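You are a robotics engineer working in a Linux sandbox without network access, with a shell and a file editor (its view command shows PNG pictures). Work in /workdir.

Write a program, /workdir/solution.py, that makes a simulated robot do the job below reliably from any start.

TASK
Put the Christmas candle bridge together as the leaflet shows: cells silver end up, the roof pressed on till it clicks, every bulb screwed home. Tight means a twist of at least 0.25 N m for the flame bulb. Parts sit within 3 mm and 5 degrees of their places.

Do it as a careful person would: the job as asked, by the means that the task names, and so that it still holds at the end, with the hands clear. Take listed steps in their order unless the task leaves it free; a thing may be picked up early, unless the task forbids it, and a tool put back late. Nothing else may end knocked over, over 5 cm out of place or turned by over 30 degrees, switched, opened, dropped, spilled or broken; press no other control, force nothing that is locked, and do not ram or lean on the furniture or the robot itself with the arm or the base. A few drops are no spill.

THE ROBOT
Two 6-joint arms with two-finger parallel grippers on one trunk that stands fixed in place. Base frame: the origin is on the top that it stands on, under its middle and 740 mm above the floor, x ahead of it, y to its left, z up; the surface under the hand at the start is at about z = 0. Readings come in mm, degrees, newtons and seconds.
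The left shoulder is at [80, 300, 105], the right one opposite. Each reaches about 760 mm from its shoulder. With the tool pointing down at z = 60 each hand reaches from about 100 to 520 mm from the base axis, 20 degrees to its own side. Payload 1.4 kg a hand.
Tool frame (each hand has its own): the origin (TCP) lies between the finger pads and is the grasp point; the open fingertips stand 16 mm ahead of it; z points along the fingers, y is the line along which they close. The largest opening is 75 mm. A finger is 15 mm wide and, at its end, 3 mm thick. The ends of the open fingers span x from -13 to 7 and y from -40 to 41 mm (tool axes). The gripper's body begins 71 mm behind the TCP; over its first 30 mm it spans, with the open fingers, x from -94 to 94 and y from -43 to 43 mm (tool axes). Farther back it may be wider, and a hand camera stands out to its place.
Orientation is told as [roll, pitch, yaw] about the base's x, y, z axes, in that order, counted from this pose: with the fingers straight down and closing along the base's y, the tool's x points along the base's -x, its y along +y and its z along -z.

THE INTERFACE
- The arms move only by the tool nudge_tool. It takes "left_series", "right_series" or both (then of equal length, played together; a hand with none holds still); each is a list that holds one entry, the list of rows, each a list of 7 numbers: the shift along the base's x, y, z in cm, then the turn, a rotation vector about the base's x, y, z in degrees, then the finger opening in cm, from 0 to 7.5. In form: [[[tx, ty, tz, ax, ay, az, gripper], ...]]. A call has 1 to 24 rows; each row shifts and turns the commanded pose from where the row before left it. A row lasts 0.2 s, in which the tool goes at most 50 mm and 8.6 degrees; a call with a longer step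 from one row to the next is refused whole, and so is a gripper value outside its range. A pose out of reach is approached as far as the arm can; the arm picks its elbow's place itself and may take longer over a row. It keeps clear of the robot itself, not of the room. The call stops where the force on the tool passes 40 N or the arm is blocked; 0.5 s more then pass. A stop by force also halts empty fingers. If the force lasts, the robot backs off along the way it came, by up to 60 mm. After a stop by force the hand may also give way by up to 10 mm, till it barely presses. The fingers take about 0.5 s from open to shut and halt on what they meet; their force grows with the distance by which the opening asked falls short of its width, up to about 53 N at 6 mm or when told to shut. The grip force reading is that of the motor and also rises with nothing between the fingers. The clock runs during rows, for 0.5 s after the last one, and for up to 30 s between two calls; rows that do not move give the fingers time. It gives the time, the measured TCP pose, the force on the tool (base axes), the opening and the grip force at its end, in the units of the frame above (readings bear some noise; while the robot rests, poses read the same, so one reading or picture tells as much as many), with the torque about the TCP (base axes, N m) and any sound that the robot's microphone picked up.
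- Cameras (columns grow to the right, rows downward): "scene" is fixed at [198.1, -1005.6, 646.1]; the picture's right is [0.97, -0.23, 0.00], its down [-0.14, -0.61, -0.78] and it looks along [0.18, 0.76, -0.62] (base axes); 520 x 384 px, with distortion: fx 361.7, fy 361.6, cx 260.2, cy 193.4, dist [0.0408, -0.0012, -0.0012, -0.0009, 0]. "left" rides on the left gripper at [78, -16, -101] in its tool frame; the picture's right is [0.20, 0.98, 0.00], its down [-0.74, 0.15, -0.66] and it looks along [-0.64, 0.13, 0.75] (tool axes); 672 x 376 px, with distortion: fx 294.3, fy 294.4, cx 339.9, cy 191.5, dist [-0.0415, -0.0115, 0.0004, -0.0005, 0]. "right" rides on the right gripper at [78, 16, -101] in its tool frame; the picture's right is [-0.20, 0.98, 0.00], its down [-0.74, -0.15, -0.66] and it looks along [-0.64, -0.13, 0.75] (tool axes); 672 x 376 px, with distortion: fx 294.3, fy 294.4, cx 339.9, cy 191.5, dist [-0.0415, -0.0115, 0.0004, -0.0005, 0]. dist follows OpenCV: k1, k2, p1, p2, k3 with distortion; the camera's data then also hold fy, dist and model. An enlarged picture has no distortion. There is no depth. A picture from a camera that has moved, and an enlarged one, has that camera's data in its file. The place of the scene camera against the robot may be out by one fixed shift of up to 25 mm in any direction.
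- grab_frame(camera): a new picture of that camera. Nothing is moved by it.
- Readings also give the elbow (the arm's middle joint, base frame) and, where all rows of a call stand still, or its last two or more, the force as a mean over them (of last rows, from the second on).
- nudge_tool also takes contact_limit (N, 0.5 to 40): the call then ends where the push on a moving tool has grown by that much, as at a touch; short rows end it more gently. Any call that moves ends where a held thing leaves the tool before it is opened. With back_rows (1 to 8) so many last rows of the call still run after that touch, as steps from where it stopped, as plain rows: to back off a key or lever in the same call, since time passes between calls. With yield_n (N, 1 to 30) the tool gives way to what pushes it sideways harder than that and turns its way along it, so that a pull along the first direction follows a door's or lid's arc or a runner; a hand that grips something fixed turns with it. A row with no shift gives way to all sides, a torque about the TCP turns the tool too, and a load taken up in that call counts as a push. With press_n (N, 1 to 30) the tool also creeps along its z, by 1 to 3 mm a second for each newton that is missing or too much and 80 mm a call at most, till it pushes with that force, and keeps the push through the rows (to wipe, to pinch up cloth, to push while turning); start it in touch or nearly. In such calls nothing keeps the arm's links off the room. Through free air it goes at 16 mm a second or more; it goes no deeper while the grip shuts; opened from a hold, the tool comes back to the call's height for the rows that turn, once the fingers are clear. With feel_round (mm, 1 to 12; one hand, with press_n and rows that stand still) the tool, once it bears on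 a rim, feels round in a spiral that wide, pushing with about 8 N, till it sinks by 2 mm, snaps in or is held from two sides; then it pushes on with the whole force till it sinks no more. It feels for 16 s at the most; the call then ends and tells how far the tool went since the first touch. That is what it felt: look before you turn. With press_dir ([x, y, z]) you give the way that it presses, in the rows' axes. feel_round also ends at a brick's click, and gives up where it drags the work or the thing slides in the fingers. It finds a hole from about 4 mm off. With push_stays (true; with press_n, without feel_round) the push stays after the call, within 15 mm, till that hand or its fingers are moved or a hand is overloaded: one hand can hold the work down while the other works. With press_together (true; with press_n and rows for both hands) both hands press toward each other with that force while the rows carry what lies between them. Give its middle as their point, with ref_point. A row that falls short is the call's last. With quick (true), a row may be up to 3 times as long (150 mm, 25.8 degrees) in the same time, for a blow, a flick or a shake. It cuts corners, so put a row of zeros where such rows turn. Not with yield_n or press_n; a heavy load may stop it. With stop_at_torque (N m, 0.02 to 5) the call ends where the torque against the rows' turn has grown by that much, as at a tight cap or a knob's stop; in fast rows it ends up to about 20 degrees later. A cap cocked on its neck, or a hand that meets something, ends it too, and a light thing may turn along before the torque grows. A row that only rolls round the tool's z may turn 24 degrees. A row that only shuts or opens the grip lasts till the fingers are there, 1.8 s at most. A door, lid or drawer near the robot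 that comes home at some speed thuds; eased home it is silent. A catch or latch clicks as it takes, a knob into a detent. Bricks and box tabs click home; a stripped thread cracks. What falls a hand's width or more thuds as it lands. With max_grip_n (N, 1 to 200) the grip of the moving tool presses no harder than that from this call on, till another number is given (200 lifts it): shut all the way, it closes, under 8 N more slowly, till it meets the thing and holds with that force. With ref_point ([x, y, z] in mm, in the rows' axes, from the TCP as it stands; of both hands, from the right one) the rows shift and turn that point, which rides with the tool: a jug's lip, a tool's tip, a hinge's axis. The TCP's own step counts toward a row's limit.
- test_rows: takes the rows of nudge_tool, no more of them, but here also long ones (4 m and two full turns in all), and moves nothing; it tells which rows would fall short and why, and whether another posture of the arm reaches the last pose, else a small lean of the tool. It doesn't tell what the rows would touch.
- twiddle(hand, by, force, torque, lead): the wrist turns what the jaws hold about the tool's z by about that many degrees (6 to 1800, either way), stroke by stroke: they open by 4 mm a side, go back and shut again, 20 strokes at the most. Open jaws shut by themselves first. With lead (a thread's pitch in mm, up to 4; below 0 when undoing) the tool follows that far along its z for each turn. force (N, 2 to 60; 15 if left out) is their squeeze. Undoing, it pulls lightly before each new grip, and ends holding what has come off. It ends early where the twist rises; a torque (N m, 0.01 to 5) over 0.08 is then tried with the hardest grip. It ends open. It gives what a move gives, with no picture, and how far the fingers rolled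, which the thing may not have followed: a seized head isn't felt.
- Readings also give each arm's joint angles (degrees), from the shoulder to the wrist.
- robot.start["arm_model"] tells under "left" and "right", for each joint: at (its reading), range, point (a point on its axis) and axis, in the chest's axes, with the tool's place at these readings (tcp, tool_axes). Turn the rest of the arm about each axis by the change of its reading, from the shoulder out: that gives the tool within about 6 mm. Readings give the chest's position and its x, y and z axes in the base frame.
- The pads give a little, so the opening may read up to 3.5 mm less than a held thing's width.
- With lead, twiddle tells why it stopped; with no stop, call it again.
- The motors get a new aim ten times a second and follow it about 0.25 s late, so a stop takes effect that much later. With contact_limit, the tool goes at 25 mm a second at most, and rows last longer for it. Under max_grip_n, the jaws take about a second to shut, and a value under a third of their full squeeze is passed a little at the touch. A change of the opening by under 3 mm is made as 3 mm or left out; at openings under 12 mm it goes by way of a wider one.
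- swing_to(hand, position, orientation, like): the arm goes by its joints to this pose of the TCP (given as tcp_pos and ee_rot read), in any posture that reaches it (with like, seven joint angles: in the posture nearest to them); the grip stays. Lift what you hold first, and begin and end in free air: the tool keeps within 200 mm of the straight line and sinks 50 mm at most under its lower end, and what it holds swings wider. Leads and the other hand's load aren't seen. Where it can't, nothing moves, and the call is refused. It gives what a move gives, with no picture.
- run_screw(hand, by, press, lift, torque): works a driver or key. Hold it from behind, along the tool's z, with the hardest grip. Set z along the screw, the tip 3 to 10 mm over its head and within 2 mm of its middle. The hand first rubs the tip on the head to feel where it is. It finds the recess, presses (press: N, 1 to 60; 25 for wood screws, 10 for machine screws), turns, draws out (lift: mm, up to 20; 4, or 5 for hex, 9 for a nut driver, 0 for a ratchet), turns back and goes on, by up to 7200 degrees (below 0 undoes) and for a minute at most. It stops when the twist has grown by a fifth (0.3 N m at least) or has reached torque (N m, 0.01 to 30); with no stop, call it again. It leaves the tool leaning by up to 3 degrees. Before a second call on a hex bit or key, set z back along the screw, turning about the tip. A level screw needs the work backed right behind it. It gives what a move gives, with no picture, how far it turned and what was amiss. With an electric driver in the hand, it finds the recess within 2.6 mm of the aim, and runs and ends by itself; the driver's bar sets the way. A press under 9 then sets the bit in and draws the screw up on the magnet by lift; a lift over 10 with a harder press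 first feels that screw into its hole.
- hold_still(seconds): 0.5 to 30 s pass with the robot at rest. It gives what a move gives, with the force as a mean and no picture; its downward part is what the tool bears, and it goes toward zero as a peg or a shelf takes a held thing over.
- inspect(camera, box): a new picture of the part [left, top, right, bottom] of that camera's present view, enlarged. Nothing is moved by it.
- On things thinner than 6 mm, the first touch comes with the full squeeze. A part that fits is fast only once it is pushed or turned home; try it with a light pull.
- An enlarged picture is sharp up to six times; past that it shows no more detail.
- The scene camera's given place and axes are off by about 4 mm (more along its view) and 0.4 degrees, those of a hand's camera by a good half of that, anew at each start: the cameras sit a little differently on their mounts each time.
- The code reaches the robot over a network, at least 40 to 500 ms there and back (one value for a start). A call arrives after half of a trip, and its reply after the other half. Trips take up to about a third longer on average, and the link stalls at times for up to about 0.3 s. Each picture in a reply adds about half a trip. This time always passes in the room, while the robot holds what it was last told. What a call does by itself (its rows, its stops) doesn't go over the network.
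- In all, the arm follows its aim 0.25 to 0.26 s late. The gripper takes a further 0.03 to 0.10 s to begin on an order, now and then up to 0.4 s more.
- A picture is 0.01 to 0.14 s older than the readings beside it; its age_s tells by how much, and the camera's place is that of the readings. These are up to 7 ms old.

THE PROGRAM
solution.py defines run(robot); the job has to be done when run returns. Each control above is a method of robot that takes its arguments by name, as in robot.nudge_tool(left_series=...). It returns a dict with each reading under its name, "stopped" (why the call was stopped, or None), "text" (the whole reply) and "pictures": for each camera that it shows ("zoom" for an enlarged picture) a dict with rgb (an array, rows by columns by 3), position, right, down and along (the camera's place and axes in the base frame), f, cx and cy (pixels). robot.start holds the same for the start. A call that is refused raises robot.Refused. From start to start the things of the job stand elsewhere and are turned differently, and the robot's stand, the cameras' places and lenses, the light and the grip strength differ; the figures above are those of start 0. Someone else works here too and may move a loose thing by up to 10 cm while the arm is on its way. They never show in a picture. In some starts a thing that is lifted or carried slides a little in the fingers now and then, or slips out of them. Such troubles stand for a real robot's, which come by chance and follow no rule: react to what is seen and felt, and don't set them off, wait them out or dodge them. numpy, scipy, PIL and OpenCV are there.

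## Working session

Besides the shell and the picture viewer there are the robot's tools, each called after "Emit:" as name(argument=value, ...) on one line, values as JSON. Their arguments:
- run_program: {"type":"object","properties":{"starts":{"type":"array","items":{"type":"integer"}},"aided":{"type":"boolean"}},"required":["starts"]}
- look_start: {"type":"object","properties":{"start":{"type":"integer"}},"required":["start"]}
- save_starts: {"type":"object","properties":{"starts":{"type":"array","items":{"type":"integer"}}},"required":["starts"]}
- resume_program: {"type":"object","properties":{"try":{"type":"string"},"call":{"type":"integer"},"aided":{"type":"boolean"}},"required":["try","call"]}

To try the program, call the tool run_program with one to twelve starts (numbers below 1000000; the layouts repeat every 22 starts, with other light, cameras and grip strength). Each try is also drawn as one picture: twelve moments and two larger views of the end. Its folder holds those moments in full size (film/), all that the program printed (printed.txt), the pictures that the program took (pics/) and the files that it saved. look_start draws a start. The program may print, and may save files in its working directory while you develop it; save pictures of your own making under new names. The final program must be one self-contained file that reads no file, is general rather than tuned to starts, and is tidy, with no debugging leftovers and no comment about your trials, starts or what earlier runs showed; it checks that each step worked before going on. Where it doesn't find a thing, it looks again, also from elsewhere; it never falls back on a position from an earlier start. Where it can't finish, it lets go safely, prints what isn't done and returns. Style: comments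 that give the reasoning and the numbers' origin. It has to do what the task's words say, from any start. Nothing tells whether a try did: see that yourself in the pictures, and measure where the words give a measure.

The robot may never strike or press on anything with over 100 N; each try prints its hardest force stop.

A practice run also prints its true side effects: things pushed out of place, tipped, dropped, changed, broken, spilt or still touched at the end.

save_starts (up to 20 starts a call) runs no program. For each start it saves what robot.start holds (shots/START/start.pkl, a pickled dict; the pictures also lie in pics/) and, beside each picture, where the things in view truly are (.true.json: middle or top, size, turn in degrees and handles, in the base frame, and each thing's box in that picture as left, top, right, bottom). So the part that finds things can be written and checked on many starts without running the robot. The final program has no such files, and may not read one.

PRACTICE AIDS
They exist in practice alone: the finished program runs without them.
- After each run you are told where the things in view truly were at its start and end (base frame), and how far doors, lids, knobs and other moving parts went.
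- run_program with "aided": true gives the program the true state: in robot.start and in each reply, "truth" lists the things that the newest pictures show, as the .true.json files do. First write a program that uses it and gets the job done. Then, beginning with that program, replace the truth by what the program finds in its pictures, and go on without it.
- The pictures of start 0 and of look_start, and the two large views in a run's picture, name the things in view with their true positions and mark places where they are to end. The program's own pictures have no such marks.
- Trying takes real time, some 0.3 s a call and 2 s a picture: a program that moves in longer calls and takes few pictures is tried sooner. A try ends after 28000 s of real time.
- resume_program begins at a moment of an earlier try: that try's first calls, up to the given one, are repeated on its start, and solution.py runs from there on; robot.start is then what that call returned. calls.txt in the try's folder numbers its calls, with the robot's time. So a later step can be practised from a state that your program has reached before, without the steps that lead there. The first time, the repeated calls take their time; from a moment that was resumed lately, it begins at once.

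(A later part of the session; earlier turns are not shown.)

View /tmp/sheet.png

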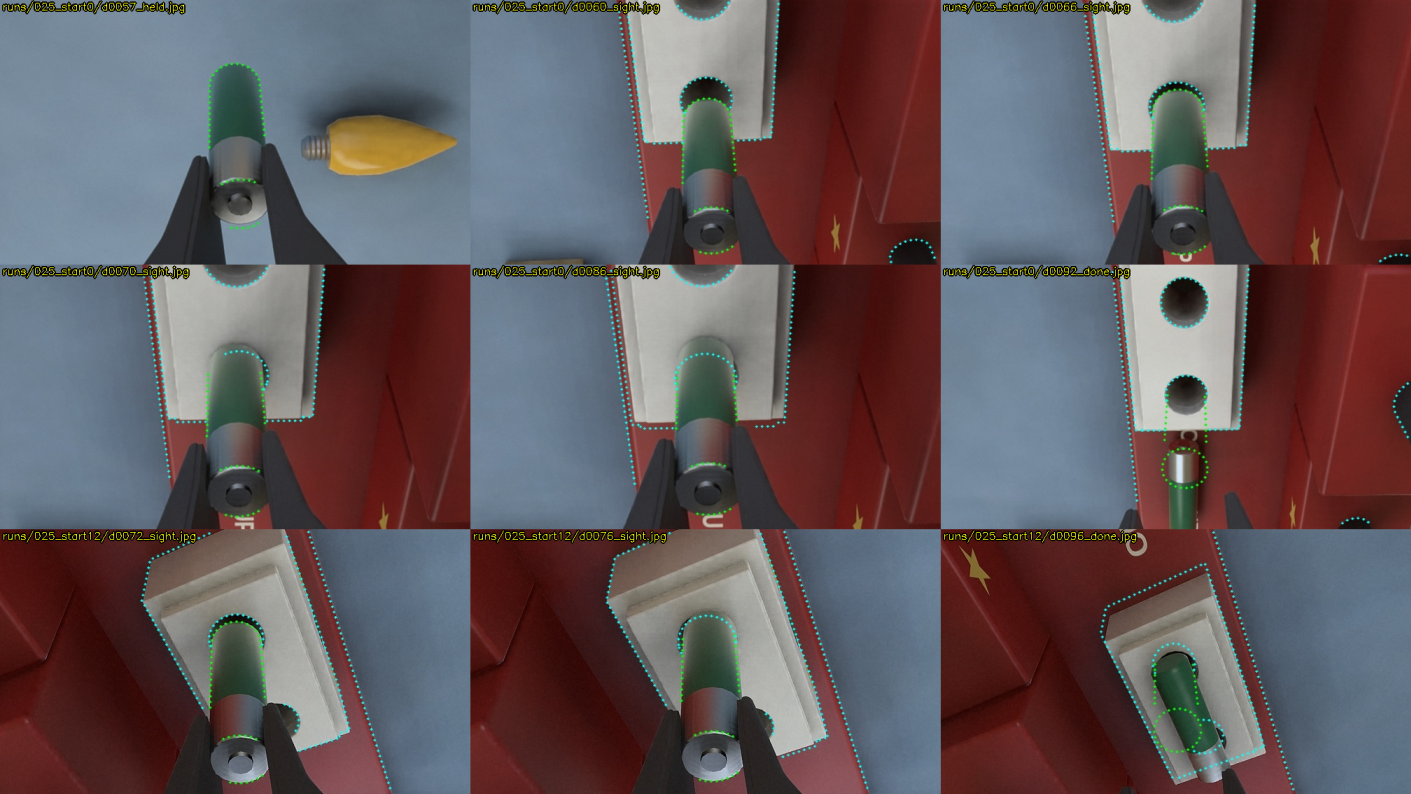

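```bash
cd /workdir && awk '/== bulb 1/{f=1} f{print}' runs/025_start4/dev.txt | grep -v "checkpoint\|search" | cut -c1-190 | head -120
```

```text
[595] == bulb 1
[595] choose bulb 1 4 cost 0.2 
[595] take bulb right [483.0, -447.0, 10.0] tilt 90 lean 70 w 20.6
[604]   taken [0.0, -0.1, -1.3, -0.3, -0.6, -0.3] 57/57 F[-0.3, 0.7, -0.7] M[-0.03, -0.04, 0.03] gap 20.0 gf 15.9  
[604] thread bulb 1 lean 69
[607]   sight [0.7, -0.6, 25.8] tilt [-0.1, -0.0] 25/29 33/35 
[610] TROUBLE the bridge is not where it was ['thread', 'line_up', 'sight', 'view']
[611] lay [131.0, -142.0, 27.0]
[616]   !! right F[-0.3, -0.1, 5.7] M[-0.88, -0.2, 0.1] gap 20.0 gf 15.5 stopped in row 3 (right hand): the force on the tool passed its limit at 48 N (the readings are from after the stop);
[617]   astray [-2.8, -2.4, 26.8, -0.7, 2.2, -0.2] F[0.6, -0.2, -0.2] M[0.02, -0.02, -0.02] gap 20.0 gf 16.2  {'stops so far': '1, the hardest at 48 N'}
[617] TROUBLE the right hand was stopped: stopped in row 3 (right hand): the force on the tool passed its limit at 48 N (the readings are from after the stop); the commanded pose is now the 
[618]   !! right F[-1.1, 1.0, -0.9] M[0.0, 0.0, 0.0] gap 20.0 gf 15.5  {'stops so far': '1, the hardest at 48 N'}
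[618] lay [159.0, 45.0, 18.0]
[619]   !! right F[0.3, -2.7, 0.2] M[0.0, 0.07, -0.02] gap 20.0 gf 15.8  {'stops so far': '1, the hardest at 48 N'}
[620]   !! right F[0.5, -2.3, 0.0] M[-0.05, 0.03, 0.0] gap 20.0 gf 16.3  {'stops so far': '1, the hardest at 48 N'}
[623]   !! right F[0.3, 1.5, 0.7] M[-0.04, 0.04, 0.02] gap 20.0 gf 15.6  {'stops so far': '1, the hardest at 48 N'}
[624]   !! right F[-1.0, -0.9, 7.1] M[-0.05, 0.05, -0.01] gap 20.0 gf 15.9  {'stops so far': '1, the hardest at 48 N'}
[624]   press 3 (4,) 2.7  F[-1.0, -0.9, 7.1] M[-0.05, 0.05, -0.01] gap 20.0 gf 15.9  {'stops so far': '1, the hardest at 48 N'}
[625]   !! right F[-1.0, -2.0, 7.0] M[0.03, 0.1, 0.06] gap 30.8 gf 0.0  {'stops so far': '1, the hardest at 48 N'}
[626]   !! right F[0.4, 0.4, -0.6] M[0.02, -0.02, 0.01] gap 30.8 gf 0.1  {'stops so far': '1, the hardest at 48 N'}
[628]   !! right F[-0.4, 0.6, -1.8] M[0.03, -0.01, 0.01] gap 30.8 gf 0.1  {'stops so far': '1, the hardest at 48 N'}
[629]   !! right F[-0.3, 0.7, -2.8] M[0.0, -0.03, 0.01] gap 30.8 gf 0.1  {'stops so far': '1, the hardest at 48 N'}
[630] == bulb 1
[630] choose bulb 1 5 cost 3.1 stations
[630] take bulb right [161.0, -630.0, 11.0] tilt 90 lean -55 w 20.6
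[631]   !! right F[-0.1, 0.0, 1.0] M[0.01, -0.01, -0.02] gap 33.6 gf 0.1  {'stops so far': '1, the hardest at 48 N'}
[632]   !! right F[-0.1, -0.3, 0.9] M[0.09, -0.02, -0.01] gap 33.6 gf 0.0  {'stops so far': '1, the hardest at 48 N'}
[635]   !! right F[-0.3, 0.7, 1.8] M[0.01, -0.01, 0.05] gap 33.6 gf 0.1  {'stops so far': '1, the hardest at 48 N'}
[637]   !! right F[-0.8, 2.0, 0.3] M[0.02, -0.04, -0.01] gap 33.6 gf 0.0  {'stops so far': '1, the hardest at 48 N'}
[638]   !! right F[-0.3, 1.3, 0.9] M[0.02, -0.04, 0.0] gap 33.6 gf 0.0  {'stops so far': '1, the hardest at 48 N'}
[639]   !! right F[0.1, -0.2, 0.2] M[0.05, 0.04, 0.02] gap 19.6 gf 16.4  {'stops so far': '1, the hardest at 48 N'}
[640]   !! right F[0.4, -1.4, -1.0] M[-0.02, -0.02, 0.0] gap 19.6 gf 15.9  {'stops so far': '1, the hardest at 48 N'}
[641]   taken [0.2, 0.1, -1.2, -0.4, -0.6, 0.1] 49/49 F[0.4, -1.4, -1.0] M[-0.02, -0.02, 0.0] gap 19.6 gf 15.9  {'stops so far': '1, the hardest at 48 N'}
[641] lay [218.0, -75.0, 19.0]
[642]   !! right F[0.6, 0.5, 0.2] M[0.05, 0.03, 0.04] gap 19.6 gf 16.0  {'stops so far': '1, the hardest at 48 N'}
[645]   !! right F[-0.7, -2.7, -0.5] M[-0.01, 0.04, -0.01] gap 19.6 gf 15.6  {'stops so far': '1, the hardest at 48 N'}
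[646]   !! right F[-1.5, 2.4, 6.6] M[0.0, 0.06, -0.02] gap 19.6 gf 15.8  {'stops so far': '1, the hardest at 48 N'}
[646]   press 3 (4,) 3.7  F[-1.5, 2.4, 6.6] M[0.0, 0.06, -0.02] gap 19.6 gf 15.8  {'stops so far': '1, the hardest at 48 N'}
[647]   !! right F[0.1, -0.2, 0.0] M[0.01, 0.03, -0.04] gap 30.8 gf 0.1  {'stops so far': '1, the hardest at 48 N'}
[648]   !! right F[-1.5, 0.5, -1.2] M[0.05, -0.01, -0.03] gap 30.8 gf 0.0  {'stops so far': '1, the hardest at 48 N'}
[649] choose bulb 1 5 cost 0.1 
[649] take bulb right [242.0, -91.0, 10.0] tilt 90 lean 60 w 20.6
[650]   !! right F[1.4, -1.2, -0.3] M[0.0, -0.01, -0.03] gap 33.6 gf 0.0  {'stops so far': '1, the hardest at 48 N'}
[651]   !! right F[1.3, -0.1, 1.4] M[-0.04, -0.01, 0.02] gap 33.6 gf 0.0  {'stops so far': '1, the hardest at 48 N'}
[654]   !! right F[-0.3, -0.3, 0.8] M[-0.03, 0.04, 0.02] gap 33.6 gf 0.1  {'stops so far': '1, the hardest at 48 N'}
[656]   !! right F[-0.4, 1.1, 1.0] M[-0.01, -0.03, -0.02] gap 20.0 gf 15.9  {'stops so far': '1, the hardest at 48 N'}
[657]   !! right F[0.5, 2.6, -1.4] M[0.03, -0.02, 0.0] gap 20.0 gf 16.6  {'stops so far': '1, the hardest at 48 N'}
[658]   taken [-0.0, -0.0, -2.3, -0.1, 0.1, -0.1] 69/69 F[0.5, 2.6, -1.4] M[0.03, -0.02, 0.0] gap 20.0 gf 16.6  {'stops so far': '1, the hardest at 48 N'}
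[658] thread bulb 1 lean 60
[659]   !! right F[-0.8, -0.3, 1.4] M[0.02, 0.03, 0.0] gap 20.0 gf 15.7  {'stops so far': '1, the hardest at 48 N'}
[660]   !! right F[0.8, -0.3, 1.5] M[-0.03, 0.04, -0.03] gap 20.0 gf 16.3  {'stops so far': '1, the hardest at 48 N'}
[662]   sight [0.1, 0.2, 25.1] tilt [-0.2, -0.1] 40/40 63/74 
[663]   !! right F[0.3, 0.7, 1.6] M[0.1, 0.0, 0.03] gap 20.0 gf 15.5  {'stops so far': '1, the hardest at 48 N'}
[664]   sight [1.3, 0.5, 4.1] tilt [-0.6, -0.1] 50/52 53/57 
[665]   !! right F[1.1, -0.8, 0.8] M[0.03, 0.02, 0.02] gap 20.0 gf 15.9  {'stops so far': '1, the hardest at 48 N'}
[666]   sight [0.8, 0.5, 1.5] tilt [-0.6, -0.3] 53/55 51/58 
[667]   !! right F[1.9, -1.5, 0.3] M[0.03, 0.05, 0.01] gap 20.0 gf 15.9  {'stops so far': '1, the hardest at 48 N'}
[668]   sight [-0.3, 0.1, 2.5] tilt [-1.1, -0.2] 48/53 54/59 
[669]   !! right F[-2.1, 2.0, -1.1] M[0.03, -0.04, -0.01] gap 20.0 gf 15.5  {'stops so far': '1, the hardest at 48 N'}
[669]   swing [1.0, -0.6, -0.5] tilt [-0.7, -0.4] F[-2.1, 2.0, -1.1] M[0.03, -0.04, -0.01] gap 20.0 gf 15.5  {'stops so far': '1, the hardest at 48 N'}
[670]   !! right F[-1.0, 1.4, 1.3] M[0.03, 0.06, -0.05] gap 20.0 gf 15.5  {'stops so far': '1, the hardest at 48 N'}
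[670]   swing [0.5, -0.6, -2.2] tilt [-0.5, -0.6] F[-1.0, 1.4, 1.3] M[0.03, 0.06, -0.05] gap 20.0 gf 15.5  {'stops so far': '1, the hardest at 48 N'}
[671]   !! right F[-1.3, -0.2, 1.1] M[-0.12, -0.02, -0.03] gap 20.0 gf 16.2  {'stops so far': '1, the hardest at 48 N'}
[671]   swing [0.4, 0.0, -5.0] tilt [-0.1, -0.9] F[-1.3, -0.2, 1.1] M[-0.12, -0.02, -0.03] gap 20.0 gf 16.2  {'stops so far': '1, the hardest at 48 N'}
[672]   sight [1.1, 0.7, -4.7] tilt [-0.4, -0.6] 59/59 33/38 
[673]   !! right F[-2.1, 2.4, -1.1] M[0.0, 0.01, 0.02] gap 28.8 gf 0.1  {'stops so far': '1, the hardest at 48 N'}
[674]   !! right F[-0.3, -0.9, -1.4] M[-0.06, -0.06, 0.06] gap 28.8 gf 0.0  {'stops so far': '1, the hardest at 48 N'}
[675]   examine bulb 1 108/116 52/60 [-0.1, 0.2, 4.4] [-1.3, -0.4] bridge [-3.3, -0.7, -0.7]
[675] strokes right lean 20 stroke 130
[676]   !! right F[-3.7, 2.2, -2.0] M[0.01, -0.09, 0.04] gap 42.0 gf 0.0  {'stops so far': '1, the hardest at 48 N'}
[678]   examine bulb 1 101/103 97/117 [-0.6, 0.3, 3.9] [0.7, 0.3] bridge [-3.3, -0.0, 0.0]
[679]   !! right F[2.1, -1.4, 1.4] M[0.02, 0.0, -0.02] gap 42.0 gf 0.0  {'stops so far': '1, the hardest at 48 N'}
[680]   !! right F[1.1, -0.8, 0.9] M[0.08, 0.12, -0.01] gap 19.6 gf 26.5  {'stops so far': '1, the hardest at 48 N'}
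[681]   !! right F[-0.8, -0.8, 1.8] M[0.22, 0.05, 0.04] gap 19.6 gf 26.2  {'stops so far': '1, the hardest at 48 N'}
[681]   twist -43 3 F[-0.8, -0.8, 1.8] M[0.22, 0.05, 0.04] gap 19.6 gf 26.2  {'stops so far': '1, the hardest at 48 N'}
[682]   !! right F[-3.2, 0.2, 8.4] M[0.06, 0.06, 0.06] gap 19.6 gf 26.4  {'stops so far': '1, the hardest at 48 N'}
[682]   twist -43 3 F[-3.2, 0.2, 8.4] M[0.06, 0.06, 0.06] gap 19.6 gf 26.4  {'stops so far': '1, the hardest at 48 N'}
[683]   !! right F[-0.8, -0.5, 7.0] M[0.03, -0.03, 0.09] gap 19.6 gf 26.5  {'stops so far': '1, the hardest at 48 N'}
[683]   twist -43 3 F[-0.8, -0.5, 7.0] M[0.03, -0.03, 0.09] gap 19.6 gf 26.5  {'stops so far': '1, the hardest at 48 N'}
[684]   !! right F[-0.1, 0.2, 0.3] M[-0.01, 0.0, 0.01] gap 30.4 gf 0.1  {'stops so far': '1, the hardest at 48 N'}
[685]   examine bulb 1 95/108 87/95 [0.1, 0.3, 3.1] [-0.3, -2.0] bridge [-3.7, -0.1, -0.1]
[686]   !! right F[-3.9, 1.6, -1.4] M[-0.01, 0.02, -0.04] gap 30.4 gf 0.1  {'stops so far': '1, the hardest at 48 N'}
[686]   astray [-0.3, 0.7, -6.1, -0.0, 0.1, -0.0] F[-3.9, 1.6, -1.4] M[-0.01, 0.02, -0.04] gap 30.4 gf 0.1  {'stops so far': '1, the hardest at 48 N'}
[687]   !! right F[0.7, 0.5, -2.1] M[-0.02, 0.03, -0.01] gap 30.4 gf 0.0  {'stops so far': '1, the hardest at 48 N'}
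[688]   !! right F[2.0, -0.6, 0.2] M[-0.03, -0.01, 0.01] gap 30.4 gf 0.0  {'stops so far': '1, the hardest at 48 N'}
[689]   !! right F[4.4, -1.7, 1.1] M[-0.1, 0.08, -0.01] gap 20.0 gf 21.6  {'stops so far': '1, the hardest at 48 N'}
[690]   !! right F[2.5, -1.9, 5.3] M[-0.02, 0.09, 0.05] gap 20.0 gf 21.2  {'stops so far': '1, the hardest at 48 N'}
[690]   twist -43 3 F[2.5, -1.9, 5.3] M[-0.02, 0.09, 0.05] gap 20.0 gf 21.2  {'stops so far': '1, the hardest at 48 N'}
[691]   !! right F[-3.2, 1.2, 6.1] M[0.1, 0.04, 0.08] gap 20.0 gf 21.0  {'stops so far': '1, the hardest at 48 N'}
[691]   twist -43 3 F[-3.2, 1.2, 6.1] M[0.1, 0.04, 0.08] gap 20.0 gf 21.0  {'stops so far': '1, the hardest at 48 N'}
[692]   !! right F[-3.6, -0.7, 5.5] M[0.12, -0.1, 0.05] gap 20.0 gf 20.8  {'stops so far': '1, the hardest at 48 N'}
[692]   twist -43 3 F[-3.6, -0.7, 5.5] M[0.12, -0.1, 0.05] gap 20.0 gf 20.8  {'stops so far': '1, the hardest at 48 N'}
[693]   !! right F[-0.8, -0.5, -0.1] M[-0.03, 0.0, 0.02] gap 30.8 gf 0.1  {'stops so far': '1, the hardest at 48 N'}
[694]   examine bulb 1 103/109 81/93 [0.4, 0.4, 2.3] [-0.4, -2.1] bridge [-4.1, -0.3, -0.0]
[695]   !! right F[-3.4, 2.0, -1.5] M[-0.04, -0.04, -0.02] gap 30.8 gf 0.0  {'stops so far': '1, the hardest at 48 N'}
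[695]   astray [1.3, 0.9, -7.2, 0.0, -0.3, 0.2] F[-3.4, 2.0, -1.5] M[-0.04, -0.04, -0.02] gap 30.8 gf 0.0  {'stops so far': '1, the hardest at 48 N'}
[696]   !! right F[3.5, -2.0, 0.8] M[-0.03, 0.01, 0.01] gap 30.8 gf 0.1  {'stops so far': '1, the hardest at 48 N'}
[697]   !! right F[4.1, -0.9, 1.2] M[-0.02, 0.06, -0.03] gap 30.8 gf 0.1  {'stops so far': '1, the hardest at 48 N'}
[698]   !! right F[-2.9, 2.0, -1.4] M[-0.01, 0.05, -0.03] gap 30.8 gf 0.0  {'stops so far': '1, the hardest at 48 N'}
[699]   !! right F[1.4, -1.0, 1.3] M[0.0, 0.04, 0.0] gap 30.8 gf 0.1  {'stops so far': '1, the hardest at 48 N'}
[700]   !! right F[-2.8, 2.4, 0.5] M[-0.05, 0.0, -0.01] gap 20.0 gf 21.0  {'stops so far': '1, the hardest at 48 N'}
[701]   !! right F[0.5, -0.5, 0.9] M[-0.03, -0.08, 0.03] gap 20.0 gf 20.7  {'stops so far': '1, the hardest at 48 N'}
[701]   twist -43 3 F[0.5, -0.5, 0.9] M[-0.03, -0.08, 0.03] gap 20.0 gf 20.7  {'stops so far': '1, the hardest at 48 N'}
[702]   !! right F[-3.5, 0.8, 8.0] M[0.07, 0.07, 0.09] gap 20.0 gf 20.9  {'stops so far': '1, the hardest at 48 N'}
[702]   twist -43 3 F[-3.5, 0.8, 8.0] M[0.07, 0.07, 0.09] gap 20.0 gf 20.9  {'stops so far': '1, the hardest at 48 N'}
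[703]   !! right F[-3.8, 0.1, 4.3] M[0.02, 0.0, 0.03] gap 20.0 gf 21.2  {'stops so far': '1, the hardest at 48 N'}
[703]   twist -43 3 F[-3.8, 0.1, 4.3] M[0.02, 0.0, 0.03] gap 20.0 gf 21.2  {'stops so far': '1, the hardest at 48 N'}
[704]   !! right F[-0.8, 0.3, 0.5] M[-0.04, -0.01, -0.02] gap 30.8 gf 0.0  {'stops so far': '1, the hardest at 48 N'}
[705]   examine bulb 1 99/109 87/95 [0.4, 0.4, 1.9] [-0.4, -2.4] bridge [-4.4, 0.0, -0.0]
[706]   !! right F[-2.2, 1.7, -1.7] M[-0.01, -0.01, 0.01] gap 30.8 gf 0.0  {'stops so far': '1, the hardest at 48 N'}
[706]   astray [-0.1, 0.5, -5.1, 0.1, -0.2, 0.1] F[-2.2, 1.7, -1.7] M[-0.01, -0.01, 0.01] gap 30.8 gf 0.0  {'stops so far': '1, the hardest at 48 N'}
[707]   !! right F[2.5, -1.0, -0.1] M[-0.03, 0.0, -0.01] gap 30.8 gf 0.1  {'stops so far': '1, the hardest at 48 N'}
[708]   !! right F[1.2, 0.7, -0.8] M[-0.04, 0.02, 0.01] gap 30.8 gf 0.1  {'stops so far': '1, the hardest at 48 N'}
[709]   !! right F[-2.6, 0.9, -0.1] M[0.08, 0.03, 0.0] gap 20.0 gf 21.1  {'stops so far': '1, the hardest at 48 N'}
[710]   !! right F[1.8, -1.7, 4.3] M[0.1, 0.05, 0.04] gap 20.0 gf 20.9  {'stops so far': '1, the hardest at 48 N'}
[710]   twist -43 3 F[1.8, -1.7, 4.3] M[0.1, 0.05, 0.04] gap 20.0 gf 20.9  {'stops so far': '1, the hardest at 48 N'}
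[711]   !! right F[-1.4, 0.4, 8.6] M[0.11, 0.03, 0.07] gap 20.0 gf 20.9  {'stops so far': '1, the hardest at 48 N'}
[711]   twist -43 3 F[-1.4, 0.4, 8.6] M[0.11, 0.03, 0.07] gap 20.0 gf 20.9  {'stops so far': '1, the hardest at 48 N'}
[712]   !! right F[-4.1, -0.7, 4.6] M[0.1, 0.01, 0.06] gap 20.0 gf 21.1  {'stops so far': '1, the hardest at 48 N'}
[712]   twist -43 3 F[-4.1, -0.7, 4.6] M[0.1, 0.01, 0.06] gap 20.0 gf 21.1  {'stops so far': '1, the hardest at 48 N'}
```

```bash
cd /workdir && ls && wc -l src/*
```

```text
__pycache__
b.sh
build.sh
dev.py
kin.py
old
pics
py
runs
shapefit.py
shots
solution.py
src
start0
states
tmp
tools.py
truth.py
   180 src/a_base.py
   367 src/b_track.py
   111 src/c_things.py
   143 src/d_belief.py
   138 src/e_room.py
   202 src/f_move.py
   262 src/g_scene.py
   243 src/h_crew.py
   213 src/i_plan.py
   149 src/j_hand.py
   215 src/k_fit.py
   130 src/l_job.py
    11 src/z_run.txt
  2364 total
```

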